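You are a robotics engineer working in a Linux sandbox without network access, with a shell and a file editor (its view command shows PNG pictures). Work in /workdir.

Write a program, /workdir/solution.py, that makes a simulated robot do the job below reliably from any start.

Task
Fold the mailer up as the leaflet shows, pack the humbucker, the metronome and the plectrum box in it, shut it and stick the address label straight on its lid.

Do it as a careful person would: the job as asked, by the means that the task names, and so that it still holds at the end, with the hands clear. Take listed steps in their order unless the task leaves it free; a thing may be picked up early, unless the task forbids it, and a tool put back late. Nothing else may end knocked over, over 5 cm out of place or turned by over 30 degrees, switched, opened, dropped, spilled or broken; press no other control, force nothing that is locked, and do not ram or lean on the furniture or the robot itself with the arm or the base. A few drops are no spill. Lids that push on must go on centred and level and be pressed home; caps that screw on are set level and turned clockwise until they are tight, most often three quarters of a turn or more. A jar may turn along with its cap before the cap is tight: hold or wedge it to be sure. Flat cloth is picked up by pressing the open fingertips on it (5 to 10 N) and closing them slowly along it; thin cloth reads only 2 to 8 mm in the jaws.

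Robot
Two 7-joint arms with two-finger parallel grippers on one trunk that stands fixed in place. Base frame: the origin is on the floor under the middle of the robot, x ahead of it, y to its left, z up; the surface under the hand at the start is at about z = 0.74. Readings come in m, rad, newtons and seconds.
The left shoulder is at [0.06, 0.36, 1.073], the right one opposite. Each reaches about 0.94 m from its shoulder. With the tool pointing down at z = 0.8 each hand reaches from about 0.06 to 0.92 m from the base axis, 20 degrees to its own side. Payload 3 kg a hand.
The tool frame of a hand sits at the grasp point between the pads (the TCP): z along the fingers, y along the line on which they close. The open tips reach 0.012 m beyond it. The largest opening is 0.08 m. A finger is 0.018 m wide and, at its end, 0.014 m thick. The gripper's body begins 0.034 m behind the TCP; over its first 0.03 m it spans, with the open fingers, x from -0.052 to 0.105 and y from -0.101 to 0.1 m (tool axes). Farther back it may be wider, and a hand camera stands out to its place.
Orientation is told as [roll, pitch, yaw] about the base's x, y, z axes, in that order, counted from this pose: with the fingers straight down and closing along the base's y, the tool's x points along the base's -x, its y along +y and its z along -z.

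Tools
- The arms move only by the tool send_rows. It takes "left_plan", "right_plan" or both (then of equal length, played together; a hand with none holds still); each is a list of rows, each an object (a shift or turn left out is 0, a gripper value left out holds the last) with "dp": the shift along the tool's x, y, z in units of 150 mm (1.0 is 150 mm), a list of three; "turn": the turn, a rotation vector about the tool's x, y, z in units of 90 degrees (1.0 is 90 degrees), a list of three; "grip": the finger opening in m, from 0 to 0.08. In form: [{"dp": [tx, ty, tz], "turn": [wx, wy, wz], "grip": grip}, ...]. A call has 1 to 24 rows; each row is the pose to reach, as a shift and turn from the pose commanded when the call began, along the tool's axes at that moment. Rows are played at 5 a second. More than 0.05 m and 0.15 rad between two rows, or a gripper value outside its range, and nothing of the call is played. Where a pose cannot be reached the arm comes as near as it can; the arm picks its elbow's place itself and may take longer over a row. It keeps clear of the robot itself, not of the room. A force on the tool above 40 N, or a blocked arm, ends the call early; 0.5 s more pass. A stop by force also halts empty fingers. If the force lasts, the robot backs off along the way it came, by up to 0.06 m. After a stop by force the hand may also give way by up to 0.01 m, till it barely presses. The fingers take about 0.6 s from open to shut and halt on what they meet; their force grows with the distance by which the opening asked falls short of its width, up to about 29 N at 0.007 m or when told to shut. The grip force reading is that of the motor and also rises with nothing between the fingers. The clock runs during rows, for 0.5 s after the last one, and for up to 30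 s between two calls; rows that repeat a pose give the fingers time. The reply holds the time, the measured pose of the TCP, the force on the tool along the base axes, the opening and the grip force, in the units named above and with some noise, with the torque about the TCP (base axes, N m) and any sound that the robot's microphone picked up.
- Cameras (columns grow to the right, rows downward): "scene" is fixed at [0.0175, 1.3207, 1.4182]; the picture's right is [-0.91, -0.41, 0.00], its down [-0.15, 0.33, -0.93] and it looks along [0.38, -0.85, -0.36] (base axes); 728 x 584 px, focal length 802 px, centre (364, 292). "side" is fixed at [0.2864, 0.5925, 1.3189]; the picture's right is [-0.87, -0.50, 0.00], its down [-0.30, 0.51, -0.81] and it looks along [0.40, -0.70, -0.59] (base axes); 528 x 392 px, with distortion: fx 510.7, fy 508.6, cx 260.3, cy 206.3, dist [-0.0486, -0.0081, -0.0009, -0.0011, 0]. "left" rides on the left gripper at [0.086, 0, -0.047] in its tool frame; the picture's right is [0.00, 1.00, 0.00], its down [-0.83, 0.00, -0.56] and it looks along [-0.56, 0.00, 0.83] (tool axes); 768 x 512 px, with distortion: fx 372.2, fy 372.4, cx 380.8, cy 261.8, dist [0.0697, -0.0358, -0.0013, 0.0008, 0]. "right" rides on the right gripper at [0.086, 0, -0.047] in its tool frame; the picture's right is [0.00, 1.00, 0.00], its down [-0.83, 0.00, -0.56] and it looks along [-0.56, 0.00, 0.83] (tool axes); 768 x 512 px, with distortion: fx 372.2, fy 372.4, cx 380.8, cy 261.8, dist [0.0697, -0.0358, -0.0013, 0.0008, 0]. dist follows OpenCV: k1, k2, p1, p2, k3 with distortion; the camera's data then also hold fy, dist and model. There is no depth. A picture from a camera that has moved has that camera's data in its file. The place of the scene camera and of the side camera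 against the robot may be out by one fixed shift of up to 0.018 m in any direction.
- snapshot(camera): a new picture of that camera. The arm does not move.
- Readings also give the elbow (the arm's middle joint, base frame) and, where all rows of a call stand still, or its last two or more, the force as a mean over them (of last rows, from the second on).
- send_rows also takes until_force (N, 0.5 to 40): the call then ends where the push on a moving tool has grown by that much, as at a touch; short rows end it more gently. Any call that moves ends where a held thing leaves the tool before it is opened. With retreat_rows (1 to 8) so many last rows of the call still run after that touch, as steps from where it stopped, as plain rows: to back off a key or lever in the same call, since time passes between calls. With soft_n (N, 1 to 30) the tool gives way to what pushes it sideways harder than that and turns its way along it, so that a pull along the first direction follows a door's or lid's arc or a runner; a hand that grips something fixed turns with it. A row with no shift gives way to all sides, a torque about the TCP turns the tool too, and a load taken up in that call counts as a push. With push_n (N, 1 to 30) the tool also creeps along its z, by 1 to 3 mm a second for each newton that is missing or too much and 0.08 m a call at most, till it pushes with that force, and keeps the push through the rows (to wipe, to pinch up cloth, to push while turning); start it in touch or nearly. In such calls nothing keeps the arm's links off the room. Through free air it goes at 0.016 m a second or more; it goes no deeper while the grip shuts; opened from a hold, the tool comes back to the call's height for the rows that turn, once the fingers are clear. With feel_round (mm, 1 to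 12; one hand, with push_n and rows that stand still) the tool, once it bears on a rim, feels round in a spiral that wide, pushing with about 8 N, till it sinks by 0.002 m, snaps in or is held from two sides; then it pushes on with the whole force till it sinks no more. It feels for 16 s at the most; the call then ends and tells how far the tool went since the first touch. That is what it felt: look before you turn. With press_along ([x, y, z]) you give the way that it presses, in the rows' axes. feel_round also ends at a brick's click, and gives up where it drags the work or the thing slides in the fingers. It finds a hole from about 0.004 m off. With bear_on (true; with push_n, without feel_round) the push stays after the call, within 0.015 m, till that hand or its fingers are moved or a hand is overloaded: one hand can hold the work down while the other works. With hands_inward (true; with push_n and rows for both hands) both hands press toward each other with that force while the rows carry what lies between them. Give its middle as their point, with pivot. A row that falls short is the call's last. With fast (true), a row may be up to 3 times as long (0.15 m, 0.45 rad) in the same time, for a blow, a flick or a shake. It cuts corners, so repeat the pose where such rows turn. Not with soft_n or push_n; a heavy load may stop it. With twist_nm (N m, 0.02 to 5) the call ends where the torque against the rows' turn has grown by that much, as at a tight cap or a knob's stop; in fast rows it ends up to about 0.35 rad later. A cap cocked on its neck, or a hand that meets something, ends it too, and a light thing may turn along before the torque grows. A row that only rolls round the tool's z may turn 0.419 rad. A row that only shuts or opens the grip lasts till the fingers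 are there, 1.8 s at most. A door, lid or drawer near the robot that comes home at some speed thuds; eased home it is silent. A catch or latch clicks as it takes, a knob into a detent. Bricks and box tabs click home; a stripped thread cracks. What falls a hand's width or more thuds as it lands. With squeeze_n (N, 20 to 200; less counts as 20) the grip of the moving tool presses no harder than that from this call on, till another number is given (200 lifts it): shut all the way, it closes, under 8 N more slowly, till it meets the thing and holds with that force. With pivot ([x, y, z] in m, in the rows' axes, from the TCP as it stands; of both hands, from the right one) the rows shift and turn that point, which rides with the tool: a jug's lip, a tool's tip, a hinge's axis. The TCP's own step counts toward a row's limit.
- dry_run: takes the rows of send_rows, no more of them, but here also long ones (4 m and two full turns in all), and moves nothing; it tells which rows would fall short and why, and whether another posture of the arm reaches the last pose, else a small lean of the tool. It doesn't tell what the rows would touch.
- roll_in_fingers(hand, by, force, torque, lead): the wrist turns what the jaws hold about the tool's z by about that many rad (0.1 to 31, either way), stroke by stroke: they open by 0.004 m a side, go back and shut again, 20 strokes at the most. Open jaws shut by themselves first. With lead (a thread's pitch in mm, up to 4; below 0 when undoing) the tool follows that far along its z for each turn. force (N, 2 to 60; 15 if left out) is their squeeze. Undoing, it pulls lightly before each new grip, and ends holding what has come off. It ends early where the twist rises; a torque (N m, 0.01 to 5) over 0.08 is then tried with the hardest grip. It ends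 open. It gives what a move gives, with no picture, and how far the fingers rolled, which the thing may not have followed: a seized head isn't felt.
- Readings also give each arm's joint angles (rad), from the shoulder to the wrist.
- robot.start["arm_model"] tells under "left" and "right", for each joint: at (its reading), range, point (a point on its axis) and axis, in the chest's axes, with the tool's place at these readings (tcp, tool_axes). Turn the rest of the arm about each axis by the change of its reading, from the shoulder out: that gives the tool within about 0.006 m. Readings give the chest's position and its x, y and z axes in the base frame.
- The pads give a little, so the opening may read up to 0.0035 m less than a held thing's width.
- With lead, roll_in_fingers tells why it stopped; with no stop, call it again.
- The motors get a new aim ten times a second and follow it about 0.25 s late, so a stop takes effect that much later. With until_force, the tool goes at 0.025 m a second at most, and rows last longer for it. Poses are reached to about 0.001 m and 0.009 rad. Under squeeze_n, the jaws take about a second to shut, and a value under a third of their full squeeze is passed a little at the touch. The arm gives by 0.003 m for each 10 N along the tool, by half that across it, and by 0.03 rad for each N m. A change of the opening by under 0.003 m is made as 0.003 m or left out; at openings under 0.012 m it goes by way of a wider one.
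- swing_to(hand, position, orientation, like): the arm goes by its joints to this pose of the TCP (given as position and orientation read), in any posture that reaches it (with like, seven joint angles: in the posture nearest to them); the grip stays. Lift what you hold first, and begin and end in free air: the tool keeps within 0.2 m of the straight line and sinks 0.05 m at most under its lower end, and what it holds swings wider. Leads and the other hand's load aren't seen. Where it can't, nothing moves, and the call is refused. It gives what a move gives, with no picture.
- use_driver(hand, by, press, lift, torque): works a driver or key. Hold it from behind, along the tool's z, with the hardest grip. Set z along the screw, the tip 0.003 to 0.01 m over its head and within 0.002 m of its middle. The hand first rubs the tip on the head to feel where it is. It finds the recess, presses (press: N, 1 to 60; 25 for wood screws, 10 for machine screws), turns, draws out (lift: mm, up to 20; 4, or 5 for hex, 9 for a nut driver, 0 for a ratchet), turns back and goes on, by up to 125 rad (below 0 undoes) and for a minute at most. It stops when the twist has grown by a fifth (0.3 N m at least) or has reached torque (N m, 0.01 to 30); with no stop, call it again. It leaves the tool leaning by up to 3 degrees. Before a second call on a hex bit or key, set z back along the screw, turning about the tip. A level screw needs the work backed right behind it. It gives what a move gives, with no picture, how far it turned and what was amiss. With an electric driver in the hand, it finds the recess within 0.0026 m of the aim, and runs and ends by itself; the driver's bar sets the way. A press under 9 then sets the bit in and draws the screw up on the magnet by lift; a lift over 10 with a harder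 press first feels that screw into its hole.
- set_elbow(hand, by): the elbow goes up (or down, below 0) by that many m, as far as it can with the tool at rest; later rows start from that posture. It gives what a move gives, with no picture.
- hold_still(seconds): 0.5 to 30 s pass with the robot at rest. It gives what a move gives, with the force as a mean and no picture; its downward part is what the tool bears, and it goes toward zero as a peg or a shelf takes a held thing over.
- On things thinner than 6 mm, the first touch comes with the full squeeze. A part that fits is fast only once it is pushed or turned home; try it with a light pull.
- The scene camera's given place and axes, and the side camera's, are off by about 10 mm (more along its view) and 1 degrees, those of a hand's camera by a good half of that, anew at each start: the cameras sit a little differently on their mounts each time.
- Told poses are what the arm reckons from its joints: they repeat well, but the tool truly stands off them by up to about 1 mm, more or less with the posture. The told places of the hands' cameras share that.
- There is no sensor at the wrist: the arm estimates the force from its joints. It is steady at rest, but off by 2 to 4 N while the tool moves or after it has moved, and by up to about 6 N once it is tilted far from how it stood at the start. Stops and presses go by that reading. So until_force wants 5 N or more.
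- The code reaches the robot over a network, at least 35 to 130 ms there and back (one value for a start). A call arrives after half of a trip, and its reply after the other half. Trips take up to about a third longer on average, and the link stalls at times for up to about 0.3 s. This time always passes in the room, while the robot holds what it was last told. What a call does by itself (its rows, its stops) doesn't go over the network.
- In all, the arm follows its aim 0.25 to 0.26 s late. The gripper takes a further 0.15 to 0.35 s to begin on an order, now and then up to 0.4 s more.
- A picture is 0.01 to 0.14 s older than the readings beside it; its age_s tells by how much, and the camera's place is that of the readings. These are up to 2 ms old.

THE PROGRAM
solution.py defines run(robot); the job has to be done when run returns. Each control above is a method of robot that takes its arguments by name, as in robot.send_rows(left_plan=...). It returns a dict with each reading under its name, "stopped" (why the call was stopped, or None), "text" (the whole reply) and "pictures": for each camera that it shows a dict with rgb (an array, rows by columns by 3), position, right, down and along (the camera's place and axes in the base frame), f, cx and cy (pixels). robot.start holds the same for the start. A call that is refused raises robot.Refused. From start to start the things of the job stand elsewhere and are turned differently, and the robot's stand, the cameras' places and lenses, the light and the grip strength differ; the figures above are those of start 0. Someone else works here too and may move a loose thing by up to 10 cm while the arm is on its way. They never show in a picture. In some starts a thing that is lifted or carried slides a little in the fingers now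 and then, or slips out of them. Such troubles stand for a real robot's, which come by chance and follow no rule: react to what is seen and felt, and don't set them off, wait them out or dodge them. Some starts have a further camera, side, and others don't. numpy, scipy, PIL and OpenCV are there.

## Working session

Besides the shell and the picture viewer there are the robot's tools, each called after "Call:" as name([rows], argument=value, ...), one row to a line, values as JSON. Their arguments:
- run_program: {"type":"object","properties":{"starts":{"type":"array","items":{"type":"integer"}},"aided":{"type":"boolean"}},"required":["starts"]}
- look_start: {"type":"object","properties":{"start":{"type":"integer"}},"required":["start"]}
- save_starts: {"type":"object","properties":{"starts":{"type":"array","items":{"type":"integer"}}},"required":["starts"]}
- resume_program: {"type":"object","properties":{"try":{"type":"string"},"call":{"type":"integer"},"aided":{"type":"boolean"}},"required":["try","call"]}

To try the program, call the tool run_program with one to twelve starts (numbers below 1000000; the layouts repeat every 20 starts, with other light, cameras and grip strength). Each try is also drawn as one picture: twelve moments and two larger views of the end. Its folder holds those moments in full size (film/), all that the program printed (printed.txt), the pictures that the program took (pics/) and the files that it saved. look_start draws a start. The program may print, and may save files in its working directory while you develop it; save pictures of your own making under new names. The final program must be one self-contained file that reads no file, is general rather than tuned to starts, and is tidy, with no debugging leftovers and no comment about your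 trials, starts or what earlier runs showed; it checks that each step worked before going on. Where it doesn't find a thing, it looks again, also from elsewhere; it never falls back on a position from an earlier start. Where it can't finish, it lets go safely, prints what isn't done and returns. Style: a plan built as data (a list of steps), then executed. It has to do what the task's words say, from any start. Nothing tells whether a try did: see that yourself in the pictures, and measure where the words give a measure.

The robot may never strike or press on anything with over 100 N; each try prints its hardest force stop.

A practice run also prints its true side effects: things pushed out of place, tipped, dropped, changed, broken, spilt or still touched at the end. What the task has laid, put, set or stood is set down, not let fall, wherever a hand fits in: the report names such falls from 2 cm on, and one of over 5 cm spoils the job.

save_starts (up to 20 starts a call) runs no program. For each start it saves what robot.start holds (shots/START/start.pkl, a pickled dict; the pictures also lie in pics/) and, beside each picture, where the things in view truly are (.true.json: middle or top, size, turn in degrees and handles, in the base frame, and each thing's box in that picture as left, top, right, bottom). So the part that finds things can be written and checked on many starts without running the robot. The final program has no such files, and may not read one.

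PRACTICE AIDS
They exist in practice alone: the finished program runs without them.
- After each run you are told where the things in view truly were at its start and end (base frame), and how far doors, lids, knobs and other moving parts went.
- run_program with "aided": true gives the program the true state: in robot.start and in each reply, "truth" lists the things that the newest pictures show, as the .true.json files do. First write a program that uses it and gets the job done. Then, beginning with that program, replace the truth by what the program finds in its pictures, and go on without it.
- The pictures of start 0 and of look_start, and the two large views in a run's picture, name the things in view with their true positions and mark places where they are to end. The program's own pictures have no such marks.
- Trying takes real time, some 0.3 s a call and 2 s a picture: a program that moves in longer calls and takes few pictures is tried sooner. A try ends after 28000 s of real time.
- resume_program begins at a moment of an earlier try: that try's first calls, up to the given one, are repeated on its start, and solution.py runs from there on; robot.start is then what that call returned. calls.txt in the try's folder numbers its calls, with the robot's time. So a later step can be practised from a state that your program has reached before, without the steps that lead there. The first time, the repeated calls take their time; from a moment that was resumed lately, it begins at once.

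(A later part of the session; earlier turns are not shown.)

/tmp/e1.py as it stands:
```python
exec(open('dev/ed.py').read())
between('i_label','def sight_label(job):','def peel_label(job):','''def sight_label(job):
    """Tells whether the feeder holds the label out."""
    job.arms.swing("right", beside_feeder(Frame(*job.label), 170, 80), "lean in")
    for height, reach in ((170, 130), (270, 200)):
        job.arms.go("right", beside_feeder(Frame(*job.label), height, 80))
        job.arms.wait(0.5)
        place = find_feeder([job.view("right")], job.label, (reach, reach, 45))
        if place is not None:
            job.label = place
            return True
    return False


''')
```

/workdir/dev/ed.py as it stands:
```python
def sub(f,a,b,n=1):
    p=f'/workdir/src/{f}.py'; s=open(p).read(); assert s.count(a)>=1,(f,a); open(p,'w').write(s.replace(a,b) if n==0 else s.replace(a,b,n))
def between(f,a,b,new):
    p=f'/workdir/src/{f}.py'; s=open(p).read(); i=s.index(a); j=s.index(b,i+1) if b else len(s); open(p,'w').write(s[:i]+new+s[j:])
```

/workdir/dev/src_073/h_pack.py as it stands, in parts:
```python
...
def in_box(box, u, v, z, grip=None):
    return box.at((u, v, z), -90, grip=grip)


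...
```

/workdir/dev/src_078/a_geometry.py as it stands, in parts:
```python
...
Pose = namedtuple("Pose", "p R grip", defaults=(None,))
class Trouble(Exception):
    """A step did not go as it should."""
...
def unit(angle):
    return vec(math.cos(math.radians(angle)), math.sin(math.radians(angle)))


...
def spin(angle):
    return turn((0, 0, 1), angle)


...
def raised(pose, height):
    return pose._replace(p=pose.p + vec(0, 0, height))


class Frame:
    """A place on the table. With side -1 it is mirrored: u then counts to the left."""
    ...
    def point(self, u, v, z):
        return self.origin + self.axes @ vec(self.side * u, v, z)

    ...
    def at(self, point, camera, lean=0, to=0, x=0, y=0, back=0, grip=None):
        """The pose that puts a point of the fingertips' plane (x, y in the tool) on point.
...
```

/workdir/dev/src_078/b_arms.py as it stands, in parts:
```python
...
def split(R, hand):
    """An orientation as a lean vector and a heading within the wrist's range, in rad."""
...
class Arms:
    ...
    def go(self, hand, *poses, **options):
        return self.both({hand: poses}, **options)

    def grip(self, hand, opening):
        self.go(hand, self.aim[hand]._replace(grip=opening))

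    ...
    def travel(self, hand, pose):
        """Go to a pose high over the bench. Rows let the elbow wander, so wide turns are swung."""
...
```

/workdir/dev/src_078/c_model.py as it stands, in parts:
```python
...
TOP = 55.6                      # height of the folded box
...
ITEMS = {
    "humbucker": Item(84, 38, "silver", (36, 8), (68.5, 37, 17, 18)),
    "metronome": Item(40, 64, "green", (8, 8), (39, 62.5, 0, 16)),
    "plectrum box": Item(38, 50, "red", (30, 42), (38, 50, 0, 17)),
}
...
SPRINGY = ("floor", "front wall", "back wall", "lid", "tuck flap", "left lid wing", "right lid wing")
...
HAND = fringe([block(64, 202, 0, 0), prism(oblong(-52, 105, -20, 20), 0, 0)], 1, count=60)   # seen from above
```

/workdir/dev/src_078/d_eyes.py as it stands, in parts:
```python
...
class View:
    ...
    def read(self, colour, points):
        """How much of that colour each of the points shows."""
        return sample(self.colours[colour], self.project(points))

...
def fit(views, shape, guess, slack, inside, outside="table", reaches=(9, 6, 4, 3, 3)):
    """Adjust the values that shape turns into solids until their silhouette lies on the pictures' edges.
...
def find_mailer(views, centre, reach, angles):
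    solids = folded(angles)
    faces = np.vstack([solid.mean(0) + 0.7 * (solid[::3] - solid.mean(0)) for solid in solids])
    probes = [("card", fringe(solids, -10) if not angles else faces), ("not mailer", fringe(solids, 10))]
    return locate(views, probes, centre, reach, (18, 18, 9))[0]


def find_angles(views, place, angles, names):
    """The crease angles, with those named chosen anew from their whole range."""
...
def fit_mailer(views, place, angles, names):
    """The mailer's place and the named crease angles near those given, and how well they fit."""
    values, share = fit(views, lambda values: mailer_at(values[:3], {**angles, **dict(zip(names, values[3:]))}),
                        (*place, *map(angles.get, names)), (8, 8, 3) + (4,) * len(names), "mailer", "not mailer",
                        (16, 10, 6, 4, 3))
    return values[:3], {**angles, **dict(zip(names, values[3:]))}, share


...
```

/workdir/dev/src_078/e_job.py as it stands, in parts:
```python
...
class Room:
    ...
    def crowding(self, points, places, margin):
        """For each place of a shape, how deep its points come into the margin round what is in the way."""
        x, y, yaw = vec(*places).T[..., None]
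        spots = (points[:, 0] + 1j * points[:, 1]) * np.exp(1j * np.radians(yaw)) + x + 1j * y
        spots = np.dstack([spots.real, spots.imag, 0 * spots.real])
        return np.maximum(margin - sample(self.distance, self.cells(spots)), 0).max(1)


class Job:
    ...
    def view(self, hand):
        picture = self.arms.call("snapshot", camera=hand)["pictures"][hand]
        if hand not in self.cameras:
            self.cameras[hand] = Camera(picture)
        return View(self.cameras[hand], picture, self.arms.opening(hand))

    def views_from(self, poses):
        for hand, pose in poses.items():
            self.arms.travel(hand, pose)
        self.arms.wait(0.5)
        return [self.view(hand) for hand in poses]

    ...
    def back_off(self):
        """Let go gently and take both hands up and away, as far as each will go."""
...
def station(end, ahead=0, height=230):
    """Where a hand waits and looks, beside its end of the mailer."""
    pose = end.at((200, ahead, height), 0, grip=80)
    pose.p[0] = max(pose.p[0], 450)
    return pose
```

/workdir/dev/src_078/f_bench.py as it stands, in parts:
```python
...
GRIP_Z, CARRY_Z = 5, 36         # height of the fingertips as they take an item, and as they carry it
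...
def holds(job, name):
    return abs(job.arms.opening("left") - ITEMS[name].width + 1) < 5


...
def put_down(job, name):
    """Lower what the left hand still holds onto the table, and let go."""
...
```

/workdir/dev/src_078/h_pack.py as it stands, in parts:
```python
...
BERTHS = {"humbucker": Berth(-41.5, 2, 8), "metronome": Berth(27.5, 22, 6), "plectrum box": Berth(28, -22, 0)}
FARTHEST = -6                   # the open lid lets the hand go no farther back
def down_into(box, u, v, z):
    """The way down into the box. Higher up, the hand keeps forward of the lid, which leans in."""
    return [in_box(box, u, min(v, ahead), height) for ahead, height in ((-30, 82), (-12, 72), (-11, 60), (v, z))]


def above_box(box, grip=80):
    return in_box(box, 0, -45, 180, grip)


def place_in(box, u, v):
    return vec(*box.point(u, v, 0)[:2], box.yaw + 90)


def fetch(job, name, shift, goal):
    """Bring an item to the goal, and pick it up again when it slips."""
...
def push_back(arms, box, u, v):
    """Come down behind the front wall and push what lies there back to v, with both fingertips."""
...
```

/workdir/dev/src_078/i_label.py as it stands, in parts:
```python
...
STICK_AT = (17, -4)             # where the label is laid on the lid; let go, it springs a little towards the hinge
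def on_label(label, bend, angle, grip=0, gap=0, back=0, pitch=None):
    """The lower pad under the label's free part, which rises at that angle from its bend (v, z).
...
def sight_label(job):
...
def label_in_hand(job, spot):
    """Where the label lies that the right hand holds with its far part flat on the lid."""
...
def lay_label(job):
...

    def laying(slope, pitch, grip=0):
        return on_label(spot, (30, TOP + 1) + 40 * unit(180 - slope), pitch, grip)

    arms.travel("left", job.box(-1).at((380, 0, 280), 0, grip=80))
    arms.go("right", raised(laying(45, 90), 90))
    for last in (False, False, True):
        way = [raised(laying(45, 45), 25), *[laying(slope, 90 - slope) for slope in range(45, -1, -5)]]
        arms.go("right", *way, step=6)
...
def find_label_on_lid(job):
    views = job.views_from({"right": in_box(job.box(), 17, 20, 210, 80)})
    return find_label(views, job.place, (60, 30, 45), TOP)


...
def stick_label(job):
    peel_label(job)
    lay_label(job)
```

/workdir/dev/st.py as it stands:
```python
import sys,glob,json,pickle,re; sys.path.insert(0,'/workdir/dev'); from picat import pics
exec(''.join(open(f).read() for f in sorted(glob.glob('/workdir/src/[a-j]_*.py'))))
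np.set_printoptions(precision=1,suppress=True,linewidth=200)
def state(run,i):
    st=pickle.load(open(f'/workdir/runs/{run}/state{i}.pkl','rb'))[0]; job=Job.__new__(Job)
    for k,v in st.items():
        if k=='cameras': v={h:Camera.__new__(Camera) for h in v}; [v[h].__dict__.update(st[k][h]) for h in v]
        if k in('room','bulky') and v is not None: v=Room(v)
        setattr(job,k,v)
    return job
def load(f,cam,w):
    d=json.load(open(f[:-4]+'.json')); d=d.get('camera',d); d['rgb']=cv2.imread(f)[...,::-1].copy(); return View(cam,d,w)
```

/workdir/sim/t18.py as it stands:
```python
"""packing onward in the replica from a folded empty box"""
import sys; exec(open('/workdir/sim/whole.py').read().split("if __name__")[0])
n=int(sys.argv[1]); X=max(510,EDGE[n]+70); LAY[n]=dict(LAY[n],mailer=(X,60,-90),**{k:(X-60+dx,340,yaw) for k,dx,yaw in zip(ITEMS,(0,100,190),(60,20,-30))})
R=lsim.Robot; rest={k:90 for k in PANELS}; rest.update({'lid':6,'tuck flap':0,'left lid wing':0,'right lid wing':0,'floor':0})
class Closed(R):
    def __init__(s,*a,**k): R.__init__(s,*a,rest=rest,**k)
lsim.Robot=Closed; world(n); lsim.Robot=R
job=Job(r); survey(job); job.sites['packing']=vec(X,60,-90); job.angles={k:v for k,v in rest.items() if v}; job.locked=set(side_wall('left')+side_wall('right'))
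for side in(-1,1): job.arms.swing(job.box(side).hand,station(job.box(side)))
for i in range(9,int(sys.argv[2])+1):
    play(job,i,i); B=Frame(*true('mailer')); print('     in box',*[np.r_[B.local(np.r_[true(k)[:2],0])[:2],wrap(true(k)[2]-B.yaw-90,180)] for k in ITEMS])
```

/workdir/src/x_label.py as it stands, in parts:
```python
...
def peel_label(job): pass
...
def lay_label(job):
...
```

```bash
cd /workdir && cat >> /tmp/e1.py <<'EOF'
sub('i_label','''STICK_AT = (17, -4)             # where the label is laid on the lid; let go, it springs a little towards the hinge''',
 '''STICK_AT = (17, -2)             # where the label is laid on the lid''')
sub('i_label','arms, feeder = job.arms, sight_label(job)','arms, feeder = job.arms, Frame(*job.label)')
between('i_label','def lay_label(job):','def find_label_on_lid(job):','''def lay_label(job):
    """Lay the label's far part straight on the lid and tack it on with the rear fingertip before letting go."""
    job.glance("left")
    arms, box = job.arms, job.box()
    target = spot = Frame(*box.point(*STICK_AT, 0)[:2], box.yaw)

    def laying(slope, pitch):
        return on_label(spot, (30, TOP + 1) + 40 * unit(180 - slope), pitch)

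    arms.travel("left", job.box(-1).at((380, 0, 280), 0, grip=80))
    arms.go("right", raised(laying(45, 90), 90))
    for last in (False, False, True):
        way = [raised(laying(45, 45), 25), *[laying(slope, 90 - slope) for slope in range(45, -1, -5)], laying(0, 106)]
        arms.go("right", *way, step=6)
        x, y, yaw = label_in_hand(job, spot) - (spot.x, spot.y, spot.yaw)
        spot_wanted = Frame(*(target.origin - spin(-yaw) @ (x, y, 0))[:2], target.yaw - yaw)
        if last or abs(spot_wanted.yaw - spot.yaw) < 2 and np.linalg.norm(spot_wanted.origin - spot.origin) < 7:
            break
        arms.go("right", *way[::-1], step=6)
        spot = spot_wanted
    if not arms.go("right", raised(way[-1], -16), step=2, until_force=10):
        raise Trouble("the lid is not under the label")
    level = raised(way[-2], 1)
    arms.go("right", level, level, *[level._replace(grip=grip) for grip in (14, 26, 38, 50, 62, 62)], step=3)
    arms.go("right", raised(level, 20)._replace(grip=62), step=4)
    arms.go("right", raised(level, 130)._replace(grip=62))


''')
between('i_label','def stick_label(job):',None,'''def stick_label(job):
    """A label that is no longer on the feeder may cling to a finger: then it is pinched again."""
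    if sight_label(job):
        peel_label(job)
    else:
        job.arms.grip("right", 0)
    lay_label(job)


''')
sub('j_plan','stick_label, (), None,','stick_label, (), [],')
between('e_job','    def look(self, *changed):','    def back_off(self):','''    def match(self, views, changed):
        """The mailer's best fit to the views: as expected, with other angles at the creases changed, or moved."""
        loose = [name for name in self.angles if name in SPRINGY or name in changed]
        fits = [fit_mailer(views, self.place, self.angles, loose)]
        if fits[0][2] < 0.86:
            for place in (fits[0][0], find_mailer(views, self.place, (126, 126, 45), self.angles)):
                fits.append(fit_mailer(views, place, find_angles(views, place, self.angles, changed), loose))
        return max(fits, key=lambda fit: fit[2])

    def look(self, *changed):
        """Find the mailer from both ends."""
        views, changed = [], [name for name in changed if name not in self.locked]
        self.angles = {**dict.fromkeys(changed, 0), **self.angles}
        for ahead, height, enough in ((0, 230, 0.8), (-70, 300, 0.77), (60, 340, 0.68)):
            ends = [Frame(*self.place[:2], -90, side) for side in (-1, 1)]
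            views += self.views_from({end.hand: station(end, ahead, height) for end in ends})
            place, angles, share = self.match(views, changed)
            if share > enough:
                moved = np.hypot(*(place - self.place)[:2]) > 60
                self.place, self.angles = place, angles
                return self.look(*changed) if moved else None
        raise Trouble("the mailer does not look as it should")

    def glance(self, hand):
        """Check on the mailer and its lid from where that hand waits. Tells whether it has stayed in place."""
        place, angles, share = self.match([self.view(hand)], ["lid"])
        stayed = np.linalg.norm((place - self.place) * (1, 1, 2)) < 12
        if share > 0.5:
            self.angles["lid"] = angles["lid"]
            self.place = self.place if stayed else place
        return share > 0.5 and stayed

''')
sub('f_bench','lid.crowding(HAND, places, 18) ** 2','lid.crowding(HAND, places, 30) ** 2')
between('h_pack','def down_into(box, u, v, z):','def above_box(','''def before_lid(job):
    """How far forward the hand keeps while it is higher than the walls, since the lid leans in."""
    return np.interp(job.angles["lid"], (6, 26), (-30, -82))


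''')
sub('h_pack','''def push_back(arms, box, u, v):
    """Come down behind the front wall and push what lies there back to v, with both fingertips."""
''','''def push_back(job, u, v):
    """Come down behind the front wall and push what lies there back to v, with both fingertips."""
    arms, box = job.arms, job.box()
''')
between('h_pack','    arms, box, (u, v, shift) = job.arms, job.box(), BERTHS[name]','    if holds(job, name):\n        arms.go("left", above[2]','''    arms, box, (u, v, shift) = job.arms, job.box(), BERTHS[name]
    arms.travel("left", in_box(box, -230, before_lid(job), 200))
    fetch(job, name, shift, place_in(box, -215, shift + before_lid(job)))
    if not job.glance("right"):
        put_down(job, name)
        raise Trouble("the mailer has been moved")
    stand, ahead = min(v - shift, FARTHEST), before_lid(job)
    *above, inside = [in_box(box, u, min(stand, v), z) for v, z in ((ahead, 82), (-12, 72), (-11, 60), (stand, 11))]
    way = [in_box(box, -215, ahead, CARRY_Z), in_box(box, -210, ahead, 82), *above[:2]]
    arms.go("left", *way, step=45)
''')
sub('h_pack','push_back(arms, box, u, v - ITEMS','push_back(job, u, v - ITEMS')
EOF
python /tmp/e1.py && sed -n 1,70p src/h_pack.py && cat > dev/e90.py <<'EOF'
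exec(open('dev/st.py').read())
import time
for run in sorted(glob.glob('runs/078_*')):
    run=run[5:]
    lines=open(f'runs/{run}/trace.txt').read().split('\n')
    for i,hand in ((9,'right'),(10,'right'),(11,'right'),(17,'left')):
        try: job=state(run,i)
        except Exception: continue
        n=pickle.load(open(f'runs/{run}/state{i}.pkl','rb'))[1]
        snaps=[l for l in lines if ' snapshot ' in l]
        k=[j for j,l in enumerate(snaps) if int(l.split()[0])<=n and 'look' in l]
        files=sorted(glob.glob(f'runs/{run}/pics/*.png'))
        files=[f for f in files if not f.split('/')[-1].startswith('000')]
        f=[files[j] for j in k[-2:] if hand in files[j]][0]
        v=load(f,job.cameras[hand],80); t=time.time()
        p,a,s=job.match([v],['lid']); print(run,i,f[-14:],p-job.place,f"lid {a['lid']:.1f}/{job.angles['lid']:.1f} share {s:.2f} {time.time()-t:.1f}s",end=' | ')
        job.place=job.place+(40,-60,10); t=time.time(); p,a,s=job.match([v],['lid']); print(p-job.place+(40,-60,10),f"{s:.2f} {time.time()-t:.1f}s")
EOF
python dev/e90.py
```

```text
# ---------------------------------------------------------------- packing

# Where each item's middle comes to lie, clear of the lid's wings, and how far in front of it the fingers take it.
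Berth = namedtuple("Berth", "u v shift")
BERTHS = {"humbucker": Berth(-41.5, 2, 8), "metronome": Berth(27.5, 22, 6), "plectrum box": Berth(28, -22, 0)}
FARTHEST = -6                   # the open lid lets the hand go no farther back


def before_lid(job):
    """How far forward the hand keeps while it is higher than the walls, since the lid leans in."""
    return np.interp(job.angles["lid"], (6, 26), (-30, -82))


def above_box(box, grip=80):
    return in_box(box, 0, -45, 180, grip)


def place_in(box, u, v):
    return vec(*box.point(u, v, 0)[:2], box.yaw + 90)


def fetch(job, name, shift, goal):
    """Bring an item to the goal, and pick it up again when it slips."""
    for _ in range(6):
        if carry(job, name, shift, goal):
            return
        put_down(job, name)
    raise Trouble(f"the {name} keeps slipping out of the fingers")


def push_back(job, u, v):
    """Come down behind the front wall and push what lies there back to v, with both fingertips."""
    arms, box = job.arms, job.box()
    arms.go("left", *[in_box(box, u, -34.5, z, 30) for z in (82, 82, 82, 60)])
    if not arms.go("left", in_box(box, u, -34.5, 13), step=5, until_force=8):
        arms.go("left", in_box(box, u, v - 9, 13), step=4)
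        arms.go("left", in_box(box, u, v - 17, 13), in_box(box, u, v - 17, 60))
    arms.go("left", in_box(box, u, -30, 82))


def pack(job, name):
    """Carry an item low to the mailer, lift it over the side wall and set it down."""
    keep_in_place(job)
    arms, box, (u, v, shift) = job.arms, job.box(), BERTHS[name]
    arms.travel("left", in_box(box, -230, before_lid(job), 200))
    fetch(job, name, shift, place_in(box, -215, shift + before_lid(job)))
    if not job.glance("right"):
        put_down(job, name)
        raise Trouble("the mailer has been moved")
    stand, ahead = min(v - shift, FARTHEST), before_lid(job)
    *above, inside = [in_box(box, u, min(stand, v), z) for v, z in ((ahead, 82), (-12, 72), (-11, 60), (stand, 11))]
    way = [in_box(box, -215, ahead, CARRY_Z), in_box(box, -210, ahead, 82), *above[:2]]
    arms.go("left", *way, step=45)
    if holds(job, name):
        arms.go("left", above[2], inside, step=5, until_force=8)
    z = box.local(arms.aim["left"].p)[2] - TIP
    if z > 34 or not holds(job, name):
        arms.go("left", *above[::-1], *way[1::-1])
        put_down(job, name)
        raise Trouble(f"the {name} was not set down in the box")
    arms.grip("left", arms.opening("left") + 5)
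    job.packed.add(name)
    arms.go("left", in_box(box, u, stand - 1, z + 15), step=5)
    arms.go("left", *above[::-1])
    if stand < v - shift:
        push_back(job, u, v - ITEMS[name].length / 2)
    arms.go("left", above_box(box))


def is_packed(job, name):
078_start101 9 /334_right.png [ 0.2 -1.3 -0.2] lid 5.1/5.4 share 0.95 0.1s | [ 0.3 -1.4 -0.2] 0.95 0.7s
078_start101 10 /360_right.png [ 0.3 -2.3 -0.2] lid 5.5/5.7 share 0.80 0.6s | [ 0.4 -4.6 -0.5] 0.81 0.7s
078_start101 11 /411_right.png [ 0.4 -1.3 -0.2] lid 5.1/5.7 share 0.92 0.2s | [ 0.4 -1.5 -0.2] 0.90 0.7s
078_start101 17 s/602_left.png [ 0.   1.1 -0. ] lid 89.5/90.7 share 0.78 1.0s | [0.6 1.2 0.4] 0.81 1.0s
078_start102 9 /377_right.png [-0.1 -0.9  0. ] lid 6.2/5.9 share 0.75 0.7s | [ -22.7 -134.7  -22.9] 0.19 0.7s
078_start102 10 /405_right.png [ 0.2 -1.1 -0. ] lid 5.9/6.1 share 0.77 0.6s | [ 0.3 -1.3 -0.1] 0.77 0.6s
078_start102 11 /442_right.png [ 0.4 -1.1 -0.3] lid 3.7/6.4 share 0.78 0.6s | [ 0.3 -1.1 -0.1] 0.75 0.6s
078_start102 17 s/638_left.png [0.7 1.9 0.5] lid 85.8/90.8 share 0.84 0.9s | [0.6 1.9 0.5] 0.75 0.9s
078_start105 9 /463_right.png [-0.2 -2.  -0.1] lid 4.6/4.8 share 0.81 0.6s | [-0.2 -2.1 -0.1] 0.79 0.7s
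078_start105 10 /491_right.png [ 0.4 -1.8 -0.4] lid 2.6/4.8 share 0.72 0.7s | [ 0.3 -1.8 -0.5] 0.70 0.8s
078_start111 9 /443_right.png [ 0.3 -2.  -0.1] lid 5.7/5.4 share 0.85 0.7s | [ 0.7 -2.4 -0.1] 0.82 0.7s
078_start111 10 /471_right.png [ 0.8 -1.5 -0.2] lid 4.7/5.2 share 0.83 0.6s | [ 1.1 -1.9 -0.4] 0.80 0.7s
078_start111 11 /507_right.png [ 0.8 -0.9 -0.3] lid 4.7/4.8 share 0.92 0.1s | [ 1.  -1.1 -0.4] 0.90 0.7s
078_start111 17 s/735_left.png [-0.3  3.5 -0.1] lid 89.1/89.8 share 0.97 0.2s | [0.2 3.6 0.1] 1.00 0.9s
078_start116 9 /450_right.png [ 0.1 -0.8  0. ] lid 5.0/4.9 share 0.89 0.2s | [ 0.1 -0.9 -0. ] 0.88 0.6s
078_start116 10 /476_right.png [ 0.3 -0.6 -0.1] lid 4.4/5.0 share 0.86 0.6s | [ 0.5 -0.9 -0.3] 0.86 0.7s
078_start116 11 /512_right.png [ 0.1 -0.9  0. ] lid 5.0/5.3 share 0.87 0.1s | [ 0.5 -1.1 -0.3] 0.85 0.7s
078_start116 17 s/701_left.png [0.  2.6 0.2] lid 88.2/90.5 share 0.92 0.9s | [0.3 2.6 0.4] 0.79 1.0s
078_start117 9 /399_right.png [ 0.2 -1.4 -0.1] lid 4.9/5.1 share 0.82 0.6s | [ 0.4 -1.9 -0.5] 0.82 0.6s
078_start117 10 /428_right.png [ 0.4 -0.7 -0.2] lid 5.0/5.1 share 0.91 0.2s | [ 0.4 -0.9 -0.2] 0.91 0.7s
078_start117 11 /464_right.png [ 0.3 -0.7 -0.1] lid 4.7/4.7 share 0.92 0.2s | [ 0.3 -0.9 -0.2] 0.91 0.7s
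078_start117 17 s/655_left.png [0.1 3.2 0.2] lid 89.3/89.9 share 0.89 0.3s | [1.3 4.3 0.6] 0.96 1.0s
078_start132 9 /356_right.png [-0.1 -0.9  0.1] lid 4.8/4.9 share 0.81 0.7s | [-0.  -0.9  0. ] 0.79 0.7s
078_start132 10 /384_right.png [ 0.3 -0.8 -0. ] lid 4.5/5.1 share 0.76 0.6s | [ 0.5 -1.  -0.2] 0.76 0.7s
078_start132 11 /419_right.png [ 0.1 -0.8  0.1] lid 6.8/5.4 share 0.79 0.6s | [ 0.3 -1.  -0.2] 0.74 0.8s
078_start132 17 s/620_left.png [0.2 2.4 0.1] lid 90.2/90.3 share 0.87 0.2s | [0.1 2.5 0.1] 0.88 1.0s
078_start138 9 /386_right.png [ 0.  -1.2  0.1] lid 5.1/5.3 share 0.83 0.6s | [ 0.  -1.2  0.1] 0.83 0.7s
078_start138 10 /414_right.png [ 0.2 -1.2 -0.3] lid 4.2/4.0 share 0.74 0.8s | [ 0.4 -1.4 -0.6] 0.73 0.8s
078_start138 11 /454_right.png [ 0.8 -1.  -0.6] lid 4.6/5.2 share 0.74 0.8s | [ 0.8 -1.1 -0.5] 0.73 0.8s
078_start138 17 s/661_left.png [ 0.2  1.7 -0. ] lid 87.8/88.0 share 0.90 0.2s | [0.6 1.7 0.1] 0.86 1.0s
```

```bash
cd /workdir && cat > src/x_label.py <<'EOF'

# ================= label experiment
CANDIDATES = [("078_start101", 17)]
def peel_label(job): pass
def sight_label(job): return True
EOF
./build.sh src/x_dev.py src/x_label.py; timeout 300 python sim/t18.py 5 11 2>&1 | tail -20 | cut -c1-220; ./build.sh src/x_dev.py src/x_label.py
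```

```text
== 9 pack the humbucker
    True t=61 [510.  60. -90.] fw90 bw90 l6 lfe90 lbe90 low90 lwt90 liw90 rfe90 rbe90 row90 rwt90 riw90 | [511.  101.2   0.1] [529.4 336.4  -5.4] [645.2 373.3 -29.5]
     in box [-41.2   1.    0.1] [-276.4   19.4   -5.4] [-313.3  135.2  -29.5]
== 10 pack the metronome
    True t=111 [510.  60. -90.] fw90 bw90 l6 lfe90 lbe90 low90 lwt90 liw90 rfe90 rbe90 row90 rwt90 riw90 | [511.  103.9   0.1] [533.   33.1   0.1] [643.1 369.4 -29.3]
    !! watch left:body+pedals 7.0; watch leads+left:tip-1 17.4; watch apart 0.18
     in box [-43.9   1.    0.1] [26.9 23.   0.1] [-309.4  133.1  -29.3]
== 11 pack the plectrum box
Trouble while trying to pack the plectrum box: left force passed its limit [-0.2 -0.5 79.5]
    True t=142 [510.  60. -90.] fw90 bw90 l6 lfe90 lbe90 low90 lwt90 liw90 rfe90 rbe90 row90 rwt90 riw90 | [511.  103.9   0.1] [533.   33.1   0.1] [641.1 365.5 -28.7]
    !! watch left:tip1+pedals 18.1; watch left:tip-1+pedals 18.6
     in box [-43.9   1.    0.1] [26.9 23.   0.1] [-305.5  131.1  -28.7]
```

Call:
resume_program(try="078_start101", call=561, aided=true)

```text
start 101: the program ran to its end; ended at 1054 s after 73 calls; force stops 0; side effects: none; picture: runs/082_start101/film.png
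truly, at the start (base frame, m): mailer middle [0.521, -0.017, 0.741], turned -91.0 degrees; humbucker middle [0.586, 0.334, 0.75], turned 125.0 degrees; mailer inside top [0.525, -0.018, 0.743], turned -91.0 degrees; metronome middle [0.635, 0.218, 0.749], turned 26.0 degrees; plectrum box middle [0.737, 0.343, 0.749], turned 141.0 degrees; address label middle [0.647, -0.33, 0.816], turned -109.0 degrees; mailer right lid wing middle [0.673, -0.127, 0.741], turned to 0.0 degrees (shut 90.0, open 0.0); mailer right back ear middle [0.595, -0.137, 0.741], turned to 0.0 degrees (shut 90.0, open 0.0); label feeder middle [0.697, -0.347, 0.777], turned -109.0 degrees; mailer right wall top middle [0.517, -0.172, 0.741], turned to 0.0 degrees (shut 90.0, open 0.0); mailer right outer wall middle [0.518, -0.142, 0.741], turned to -0.0 degrees (shut 90.0, open 0.0); mailer right inner wall middle [0.516, -0.201, 0.741], turned to 0.0 degrees (shut 90.0, open 0.0); mailer lid middle [0.675, -0.021, 0.741], turned to -0.0 degrees (shut 90.0, open 0.0); mailer back wall middle [0.599, -0.019, 0.741], turned to -0.0 degrees (shut 90.0, open 0.0); mailer left inner wall middle [0.526, 0.166, 0.741], turned to 0.0 degrees (shut 90.0, open 0.0); mailer tuck flap middle [0.748, -0.023, 0.741], turned to -0.0 degrees (shut 90.0, open 0.0)
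truly, at the end (base frame, m): mailer middle [0.52, 0.061, 0.741], turned -93.0 degrees; address label middle [0.52, 0.042, 0.794], turned -92.0 degrees; mailer right wall top middle [0.514, -0.034, 0.795], turned to 80.3 degrees (shut 90.0, open 0.0); mailer left wall top middle [0.525, 0.156, 0.794], turned to 93.7 degrees (shut 90.0, open 0.0); mailer right outer wall middle [0.514, -0.037, 0.768], turned to 89.6 degrees (shut 90.0, open 0.0); mailer left outer wall middle [0.525, 0.159, 0.768], turned to 89.5 degrees (shut 90.0, open 0.0); mailer right inner wall middle [0.514, -0.03, 0.77], turned to 98.8 degrees (shut 90.0, open 0.0); mailer right lid wing middle [0.515, -0.024, 0.773], turned to 95.8 degrees (shut 90.0, open 0.0); mailer left lid wing middle [0.525, 0.147, 0.773], turned to 93.7 degrees (shut 90.0, open 0.0); mailer left inner wall middle [0.525, 0.152, 0.768], turned to 85.5 degrees (shut 90.0, open 0.0); mailer lid middle [0.52, 0.061, 0.792], turned to 91.5 degrees (shut 90.0, open 0.0); mailer front wall middle [0.468, 0.064, 0.768], turned to 89.3 degrees (shut 90.0, open 0.0); mailer tuck flap middle [0.471, 0.064, 0.767], turned to 88.0 degrees (shut 90.0, open 0.0); mailer back wall middle [0.571, 0.058, 0.768], turned to 91.1 degrees (shut 90.0, open 0.0); power lead middle [0.575, 0.472, 0.742]; power plug middle [0.687, 0.451, 0.745], turned 90.0 degrees
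truly, parts that move: mailer right lid wing turns from 90 (shut) to 0 (open) degrees: 0 at the start, 0 to 95.9 on the way, 95.8 at the end; mailer right back ear turns from 90 (shut) to 0 (open) degrees: 0 at the start, 0 to 0 on the way, 0 at the end; mailer right wall top turns from 90 (shut) to 0 (open) degrees: 0 at the start, 0 to 80.3 on the way, 80.3 at the end; mailer right outer wall turns from 90 (shut) to 0 (open) degrees: -0 at the start, -0 to 89.6 on the way, 89.6 at the end; mailer right inner wall turns from 90 (shut) to 0 (open) degrees: 0 at the start, 0 to 98.8 on the way, 98.8 at the end; mailer lid turns from 90 (shut) to 0 (open) degrees: -0 at the start, -0 to 91.5 on the way, 91.5 at the end; mailer back wall turns from 90 (shut) to 0 (open) degrees: -0 at the start, -0 to 91.3 on the way, 91.1 at the end; mailer left inner wall turns from 90 (shut) to 0 (open) degrees: 0 at the start, 0 to 85.5 on the way, 85.5 at the end
```

```bash
cd /workdir; cut -c1-260 runs/082_start101/printed.txt | head -16; sed 's/ q\[[^]]*\]//g' runs/082_start101/trace.txt | cut -c1-200 | head -24
```

```text
resuming ('078_start101', 17) 24.600000000000023
== 17 lay the label on the lid (call 550, t 955)
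   share 0.83
   share 0.78
   share 0.81
   label in hand [519.3  42.4 -91.5] meant [520.4  43.9 -91.2]
   true label {'centre': [0.521, 0.041, 0.804], 'yaw': -91.0, 'tilt': 2, 'foot_top_z': [0.793, 0.814]}
   [562] look/views_from/travel:  left hand out of reach, approached as far as the arm can: row 5 (row 5: the arm would meet the other arm; short by 0.036 m and 0.0 rad)
Trouble while trying to see the outcome: a pose is out of reach
   [566] back_off:  right hand out of reach, approached as far as the arm can: row 2 (row 2: the arm would meet the other arm; short by 0.011 m and 0.0 rad)
   label on lid [519.7  41.6 -92.4] {'centre': [0.519, 0.041, 0.798], 'yaw': -92.0, 'tilt': 2, 'foot_top_z': [0.797, 0.8]}
   mailer [519.8  61.5 -93.3] err [ 0.8  1.5 -0.3] l89/87 tf90/93 rlw90/96 llw90/94 bw91/91 fw93/89 lfe90/89 lbe90/nan low90/90 lwt90/94 liw90/86 rfe90/89 rbe90/nan row90/90 rwt90/80 riw90/99 | 
   humb [524.2 103.1  -0.4] true None metr [543.6  34.2  -0.4] true None plec [499.7  34.   -0.4] true None addr [ 645.  -327.4 -108.8] true [519.  41. -92.]
== 18 press the label on straight (call 587, t 1012)
   label on lid [519.7  41.6 -92.4] {'centre': [0.519, 0.041, 0.798], 'yaw': -92.0, 'tilt': 2, 'foot_top_z': [0.797, 0.8]}
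   label on lid [519.   42.2 -92.4] {'centre': [0.52, 0.042, 0.794], 'yaw': -92.0, 'tilt': 3, 'foot_top_z': [0.792, 0.796]}
551 snapshot stick_label/lay_label/glance/view t=954.7 L p[524.3 260.8 981.2] F[0.3 0.2 1.6] w79.8 R p[ 658.4 -239.5  930.3] F[-1.2  0.5 -0.6] w0.2 
552 send_rows stick_label/lay_label/travel t=958.4 L p[ 530.9  440.  1032. ] F[-1.2  0.3  2.2] w79.8 R p[ 658.4 -239.5  930.3] F[-1.3  0.5 -1.6] w0.2 
553 send_rows stick_label/lay_label t=961.4 L p[ 531.2  439.6 1032. ] F[0.1 1.1 1.5] w79.8 R p[522.7  74.7 934. ] F[-0.6  0.1 -0.3] w0.2 
554 send_rows stick_label/lay_label t=966.8 L p[ 531.   439.6 1032.1] F[-0.1  0.3  0.9] w79.8 R p[506.5  74.4 825.1] F[-1.1  0.6  0.9] w0.2 
555 send_rows stick_label/lay_label t=968.6 L p[ 530.9  439.6 1032.1] F[-0.1  0.2  1.3] w79.8 R p[515.8  74.5 814.4] F[-0.6 -0.4  0.2] w0.2 
556 hold_still stick_label/lay_label/label_in_hand/label_in_hand/wait t=969.7 L p[ 531.   439.7 1032. ] F[-0.3  0.4  1.1] w79.8 R p[515.7  74.5 814.4] F[-0.8 -0.4 -0.3] w0.2 
557 snapshot stick_label/lay_label/label_in_hand/label_in_hand/view t=969.7 L p[ 531.   439.7 1032. ] F[-0.3  0.4  1.1] w79.8 R p[515.7  74.5 814.4] F[-0.8 -0.4 -0.3] w0.2 
558 send_rows stick_label/lay_label t=971.3 L p[ 531.   439.7 1032. ] F[-0.2  0.1  0.9] w79.8 R p[515.8  75.1 813.4] F[-0.9  0.  -0.4] w0.2 stopped in row 4 (right hand): the force on the tool changed
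559 send_rows stick_label/lay_label t=974.9 L p[ 531.   439.7 1032. ] F[-0.4  0.3  1.5] w79.8 R p[511.8  74.1 817.5] F[ 0.   0.2 -1.1] w62.4 
560 send_rows stick_label/lay_label t=976.5 L p[ 531.   439.7 1032. ] F[-0.6  0.2  1.6] w79.8 R p[511.6  74.3 837.5] F[-0.5  0.8 -1.5] w62.4 
561 send_rows stick_label/lay_label t=977.9 L p[ 531.2  439.8 1031.9] F[-0.3  0.6  1.5] w79.8 R p[512.   74.5 947. ] F[-0.2  1.  -0.8] w62.4 
562 send_rows look/views_from/travel t=979.5 L p[524.2 294.4 991.5] F[1.5 0.9 2.2] w79.8 R p[511.9  74.3 947.3] F[-0.4  0.1 -0.4] w62.4  left hand out of reach, approached as far as the arm can: row 5
563 send_rows back_off t=981.1 L p[524.1 294.9 995.1] F[ 1.1 -1.4  1.4] w79.8 R p[511.9  74.6 947.3] F[-0.4  0.2 -0.8] w62.4 
564 send_rows back_off t=982.9 L p[ 524.1  295.2 1061.5] F[-0.6  0.1  0.6] w79.8 R p[511.6  74.6 947.5] F[ 0.1  0.8 -1.5] w62.4 
565 send_rows back_off t=984.2 L p[ 524.2  295.2 1061.6] F[-0.6 -0.1  0.4] w79.8 R p[511.6  74.7 950.4] F[ 0.8  0.7 -1.8] w80.0 
566 send_rows back_off t=985.2 L p[ 524.1  295.2 1061.6] F[-0.4  0.1  0.5] w79.8 R p[511.   81.8 964.4] F[-0.2 -0.1 -1.4] w80.0  right hand out of reach, approached as far as the arm can: row 2 (row 2
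568 swing_to back_off/swing t=987.8 L p[ 524.1  294.9 1061.6] F[ 0.2 -0.1  1.3] w79.8 R p[ 480.4 -240.6 1041.7] F[0.2 0.6 0.6] w80.0 
569 hold_still back_off/swing/wait t=988.9 L p[ 524.1  295.3 1061.6] F[ 0.  -0.2  1. ] w79.8 R p[ 480.5 -240.4 1041.7] F[0.3 0.7 0.5] w80.0 
570 send_rows back_off/swing t=989.7 L p[ 524.2  295.2 1061.5] F[ 0.6 -0.4  0.8] w79.8 R p[ 479.7 -240.  1042. ] F[ 0.8  0.5 -0.9] w80.0 
571 swing_to back_off/swing t=992.8 L p[ 480.3  239.9 1041.8] F[ 0.6  0.6 -0.2] w79.8 R p[ 479.8 -240.2 1041.9] F[ 0.2  1.5 -0.1] w80.0 
572 hold_still back_off/swing/wait t=993.9 L p[ 479.9  239.8 1041.9] F[ 0.3  0.7 -0.1] w79.8 R p[ 479.8 -240.2 1042. ] F[ 0.1  1.7 -0.1] w80.0 
573 send_rows back_off/swing t=994.7 L p[ 480.   239.8 1042. ] F[-0.7  1.1  0.1] w79.8 R p[ 479.8 -240.2 1042. ] F[ 0.2  1.6 -0.1] w80.0 
574 swing_to look/views_from/travel/swing t=997.7 L p[523.  260.8 981.4] F[0.  0.4 0.6] w79.8 R p[ 479.8 -240.2 1042. ] F[-0.8  0.8 -0.5] w80.0 
575 hold_still look/views_from/travel/swing/wait t=998.8 L p[522.9 260.9 981.6] F[0.2 0.7 0.7] w79.8 R p[ 479.8 -240.2 1041.9] F[-0.7  0.8 -0.5] w80.0 
```

```bash
cd /workdir && cat > /tmp/e2.py <<'EOF'
exec(open('dev/ed.py').read())
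sub('i_label','''    def laying(slope, pitch):
        return on_label(spot, (30, TOP + 1) + 40 * unit(180 - slope), pitch)
''','''    def laying(slope, pitch, grip=0):
        return on_label(spot, (30, TOP + 1) + 40 * unit(180 - slope), pitch, grip)

    def tack(grip):
        if not arms.go("right", raised(laying(0, 106, grip), -16), step=2, until_force=10):
            raise Trouble("the lid is not under the label")
''')
between('i_label','    if not arms.go("right", raised(way[-1], -16)','def find_label_on_lid(job):','''    tack(0)
    arms.go("right", *[raised(laying(0, 90, grip), 1) for grip in (0, 0, 14, 20, 20)], laying(0, 100, 20), step=3)
    tack(20)
    held = raised(arms.aim["right"], -1.5)
    arms.go("right", *[Pose(held.p + held.R[:, 1] * (grip - 20) / 2, held.R, grip) for grip in range(20, 64, 4)])
    arms.go("right", raised(arms.aim["right"], 20), step=4)
    arms.go("right", raised(arms.aim["right"], 110))
    arms.travel("right", station(box))


''')
sub('i_label','''    """Lay the label's far part straight on the lid and tack it on with the rear fingertip before letting go."""''',
'''    """Lay the label's far part straight on the lid and tack it on with the rear fingertip, first while still pinching it.

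    That finger then holds the label down while the front one is drawn off its glue.
    """''')
sub('h_pack','''def push_back(job, u, v):
    """Come down behind the front wall and push what lies there back to v, with both fingertips."""
    arms, box = job.arms, job.box()
''','''def push_back(arms, box, u, v):
    """Come down behind the front wall and push what lies there back to v, with both fingertips."""
''')
sub('h_pack','push_back(job, u, v - ITEMS','push_back(arms, box, u, v - ITEMS')
EOF
python /tmp/e2.py; sed -n 50,100p src/i_label.py; grep -n "def world" -A25 sim/whole.py | head -60
```

```text
def label_in_hand(job, spot):
    """Where the label lies that the right hand holds with its far part flat on the lid."""
    job.arms.wait(0.5)
    solid = prism(oblong(-40, 40, -10, 30), TOP, TOP + 0.5)
    place, share = fit([job.view("right")], lambda place: [placed(solid, *place)], (spot.x, spot.y, spot.yaw),
                       (10, 10, 15), "white", "not white", (45, 24, 12, 6, 4))
    if share < 0.3:
        raise Trouble("the label is not in the fingers")
    return place


def lay_label(job):
    """Lay the label's far part straight on the lid and tack it on with the rear fingertip, first while still pinching it.

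    That finger then holds the label down while the front one is drawn off its glue.
    """
    job.glance("left")
    arms, box = job.arms, job.box()
    target = spot = Frame(*box.point(*STICK_AT, 0)[:2], box.yaw)

    def laying(slope, pitch, grip=0):
        return on_label(spot, (30, TOP + 1) + 40 * unit(180 - slope), pitch, grip)

    def tack(grip):
        if not arms.go("right", raised(laying(0, 106, grip), -16), step=2, until_force=10):
            raise Trouble("the lid is not under the label")

    arms.travel("left", job.box(-1).at((380, 0, 280), 0, grip=80))
    arms.go("right", raised(laying(45, 90), 90))
    for last in (False, False, True):
        way = [raised(laying(45, 45), 25), *[laying(slope, 90 - slope) for slope in range(45, -1, -5)], laying(0, 106)]
        arms.go("right", *way, step=6)
        x, y, yaw = label_in_hand(job, spot) - (spot.x, spot.y, spot.yaw)
        spot_wanted = Frame(*(target.origin - spin(-yaw) @ (x, y, 0))[:2], target.yaw - yaw)
        if last or abs(spot_wanted.yaw - spot.yaw) < 2 and np.linalg.norm(spot_wanted.origin - spot.origin) < 7:
            break
        arms.go("right", *way[::-1], step=6)
        spot = spot_wanted
    tack(0)
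    arms.go("right", *[raised(laying(0, 90, grip), 1) for grip in (0, 0, 14, 20, 20)], laying(0, 100, 20), step=3)
    tack(20)
    held = raised(arms.aim["right"], -1.5)
    arms.go("right", *[Pose(held.p + held.R[:, 1] * (grip - 20) / 2, held.R, grip) for grip in range(20, 64, 4)])
    arms.go("right", raised(arms.aim["right"], 20), step=4)
    arms.go("right", raised(arms.aim["right"], 110))
    arms.travel("right", station(box))


def find_label_on_lid(job):
    views = job.views_from({"right": in_box(job.box(), 17, 20, 210, 80)})
23:def world(n):
24-    global r,L,N,O
25-    N=n; L=LAY[n]; O=obstacles(n); lsim.EXTRA=''; A=''
26-    m=lambda k:(L[k][0]/1000,L[k][1]/1000,L[k][2])
27-    build0=getattr(lsim,'build0',lsim.build); lsim.build0=build0
28-    def build(*a):
29-        x=build0(*a)
30-        return x.replace('</asset>',''.join(lsim.mesh(k,v) for k,v in O.items())+'</asset>').replace('</worldbody>',''.join(f'<geom name="{k}" type="mesh" mesh="{k}"/>' for k in O)+'</worldbody>')
31-    lsim.build=build
32-    r=lsim.Robot(m('mailer'),EDGE[n]/1000,{k:m(k) for k in ITEMS},m('feeder'),watch=watch); return r
33-rng=np.random.default_rng(0)
34-def true(name):
35-    t=next(t for t in r.truth() if t['name']==name); return vec(t['centre'][0]*1000,t['centre'][1]*1000,t['yaw'])
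36-def true_angles(): return {t['name'][7:]:t['now'] for t in r.truth() if 'now' in t}
37-class FakeView:
38-    def read(s,colour,points):
39-        return np.ones(points.shape[:2]) if colour=='seen' else 1.0-Room.under(list(O.values()))
40-def fake_view(job,hand): job.cameras[hand]=None; return FakeView()
41-Job.view=fake_view
42-noise=lambda s:rng.normal(0,1,3)*(s,s,s/3)
43-find_mailer=lambda *a:true('mailer')
44-calibrate=lambda *a:(true('mailer')+noise(.6),.9)
45-fit_mailer=lambda v,p,angles,c:(true('mailer')+noise(.6),{k:true_angles().get(k,0) for k in angles},.9)
46-def find_item(v,name,centre,reach):
47-    p=true(name)+noise(1); return p if (np.abs(p[:2]-centre)<=vec(*reach)+8).all() else None
48-shows_in_box=lambda *a,**k:True
```

```bash
cd /workdir && python - <<'EOF'
exec(open('dev/ed.py').read())
sub('i_label','for grip in (0, 0, 14, 20, 20)], laying(0, 100, 20), step=3)','for grip in (0, 0, 14, 20, 20)], raised(laying(0, 106, 20), 2), step=3)')
sub('i_label','''    """Lay the label's far part straight on the lid and tack it on with the rear fingertip, first while still pinching it.

    That finger then holds the label down while the front one is drawn off its glue.
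''','''    """Lay the label's far part straight on the lid and, still pinching it, tack it on with the rear fingertip.

    That finger then holds it down farther back while the front one is drawn off its glue.
''')
EOF
./build.sh src/x_dev.py src/x_label.py
```

```text
(no output)
```

Call:
resume_program(try="078_start101", call=561, aided=true)

```text
start 101: the program ran to its end; ended at 1040 s after 62 calls; force stops 0; side effects: none; picture: runs/083_start101/film.png
truly, at the start (base frame, m): mailer middle [0.521, -0.017, 0.741], turned -91.0 degrees; humbucker middle [0.586, 0.334, 0.75], turned 125.0 degrees; mailer inside top [0.525, -0.018, 0.743], turned -91.0 degrees; metronome middle [0.635, 0.218, 0.749], turned 26.0 degrees; plectrum box middle [0.737, 0.343, 0.749], turned 141.0 degrees; address label middle [0.647, -0.33, 0.816], turned -109.0 degrees; mailer right lid wing middle [0.673, -0.127, 0.741], turned to 0.0 degrees (shut 90.0, open 0.0); mailer right back ear middle [0.595, -0.137, 0.741], turned to 0.0 degrees (shut 90.0, open 0.0); label feeder middle [0.697, -0.347, 0.777], turned -109.0 degrees; mailer right wall top middle [0.517, -0.172, 0.741], turned to 0.0 degrees (shut 90.0, open 0.0); mailer right outer wall middle [0.518, -0.142, 0.741], turned to -0.0 degrees (shut 90.0, open 0.0); mailer right inner wall middle [0.516, -0.201, 0.741], turned to 0.0 degrees (shut 90.0, open 0.0); mailer lid middle [0.675, -0.021, 0.741], turned to -0.0 degrees (shut 90.0, open 0.0); mailer back wall middle [0.599, -0.019, 0.741], turned to -0.0 degrees (shut 90.0, open 0.0); mailer left inner wall middle [0.526, 0.166, 0.741], turned to 0.0 degrees (shut 90.0, open 0.0); mailer tuck flap middle [0.748, -0.023, 0.741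], turned to -0.0 degrees (shut 90.0, open 0.0)
truly, at the end (base frame, m): address label middle [0.522, 0.042, 0.794], turned -92.0 degrees; mailer right wall top middle [0.519, -0.034, 0.795], turned to 80.3 degrees (shut 90.0, open 0.0); mailer left wall top middle [0.526, 0.156, 0.794], turned to 93.5 degrees (shut 90.0, open 0.0); mailer right outer wall middle [0.519, -0.038, 0.768], turned to 89.5 degrees (shut 90.0, open 0.0); mailer left outer wall middle [0.526, 0.159, 0.768], turned to 89.5 degrees (shut 90.0, open 0.0); mailer right inner wall middle [0.519, -0.031, 0.77], turned to 98.8 degrees (shut 90.0, open 0.0); mailer right lid wing middle [0.52, -0.024, 0.773], turned to 95.8 degrees (shut 90.0, open 0.0); mailer left lid wing middle [0.526, 0.146, 0.773], turned to 93.7 degrees (shut 90.0, open 0.0); mailer left inner wall middle [0.526, 0.152, 0.768], turned to 85.7 degrees (shut 90.0, open 0.0); mailer lid middle [0.523, 0.061, 0.792], turned to 91.5 degrees (shut 90.0, open 0.0); mailer back wall middle [0.573, 0.059, 0.768], turned to 91.1 degrees (shut 90.0, open 0.0); mailer front wall middle [0.471, 0.063, 0.768], turned to 89.3 degrees (shut 90.0, open 0.0); mailer tuck flap middle [0.474, 0.063, 0.767], turned to 88.0 degrees (shut 90.0, open 0.0); power lead middle [0.575, 0.472, 0.742]; power plug middle [0.687, 0.451, 0.745], turned 90.0 degrees; label feeder middle [0.697, -0.347, 0.777], turned -109.0 degrees
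truly, parts that move: mailer right lid wing turns from 90 (shut) to 0 (open) degrees: 0 at the start, 0 to 95.9 on the way, 95.8 at the end; mailer right back ear turns from 90 (shut) to 0 (open) degrees: 0 at the start, 0 to 0 on the way, 0 at the end; mailer right wall top turns from 90 (shut) to 0 (open) degrees: 0 at the start, 0 to 80.3 on the way, 80.3 at the end; mailer right outer wall turns from 90 (shut) to 0 (open) degrees: -0 at the start, -0 to 89.6 on the way, 89.5 at the end; mailer right inner wall turns from 90 (shut) to 0 (open) degrees: 0 at the start, 0 to 98.8 on the way, 98.8 at the end; mailer lid turns from 90 (shut) to 0 (open) degrees: -0 at the start, -0 to 91.5 on the way, 91.5 at the end; mailer back wall turns from 90 (shut) to 0 (open) degrees: -0 at the start, -0 to 91.3 on the way, 91.1 at the end; mailer left inner wall turns from 90 (shut) to 0 (open) degrees: 0 at the start, 0 to 85.7 on the way, 85.7 at the end
```

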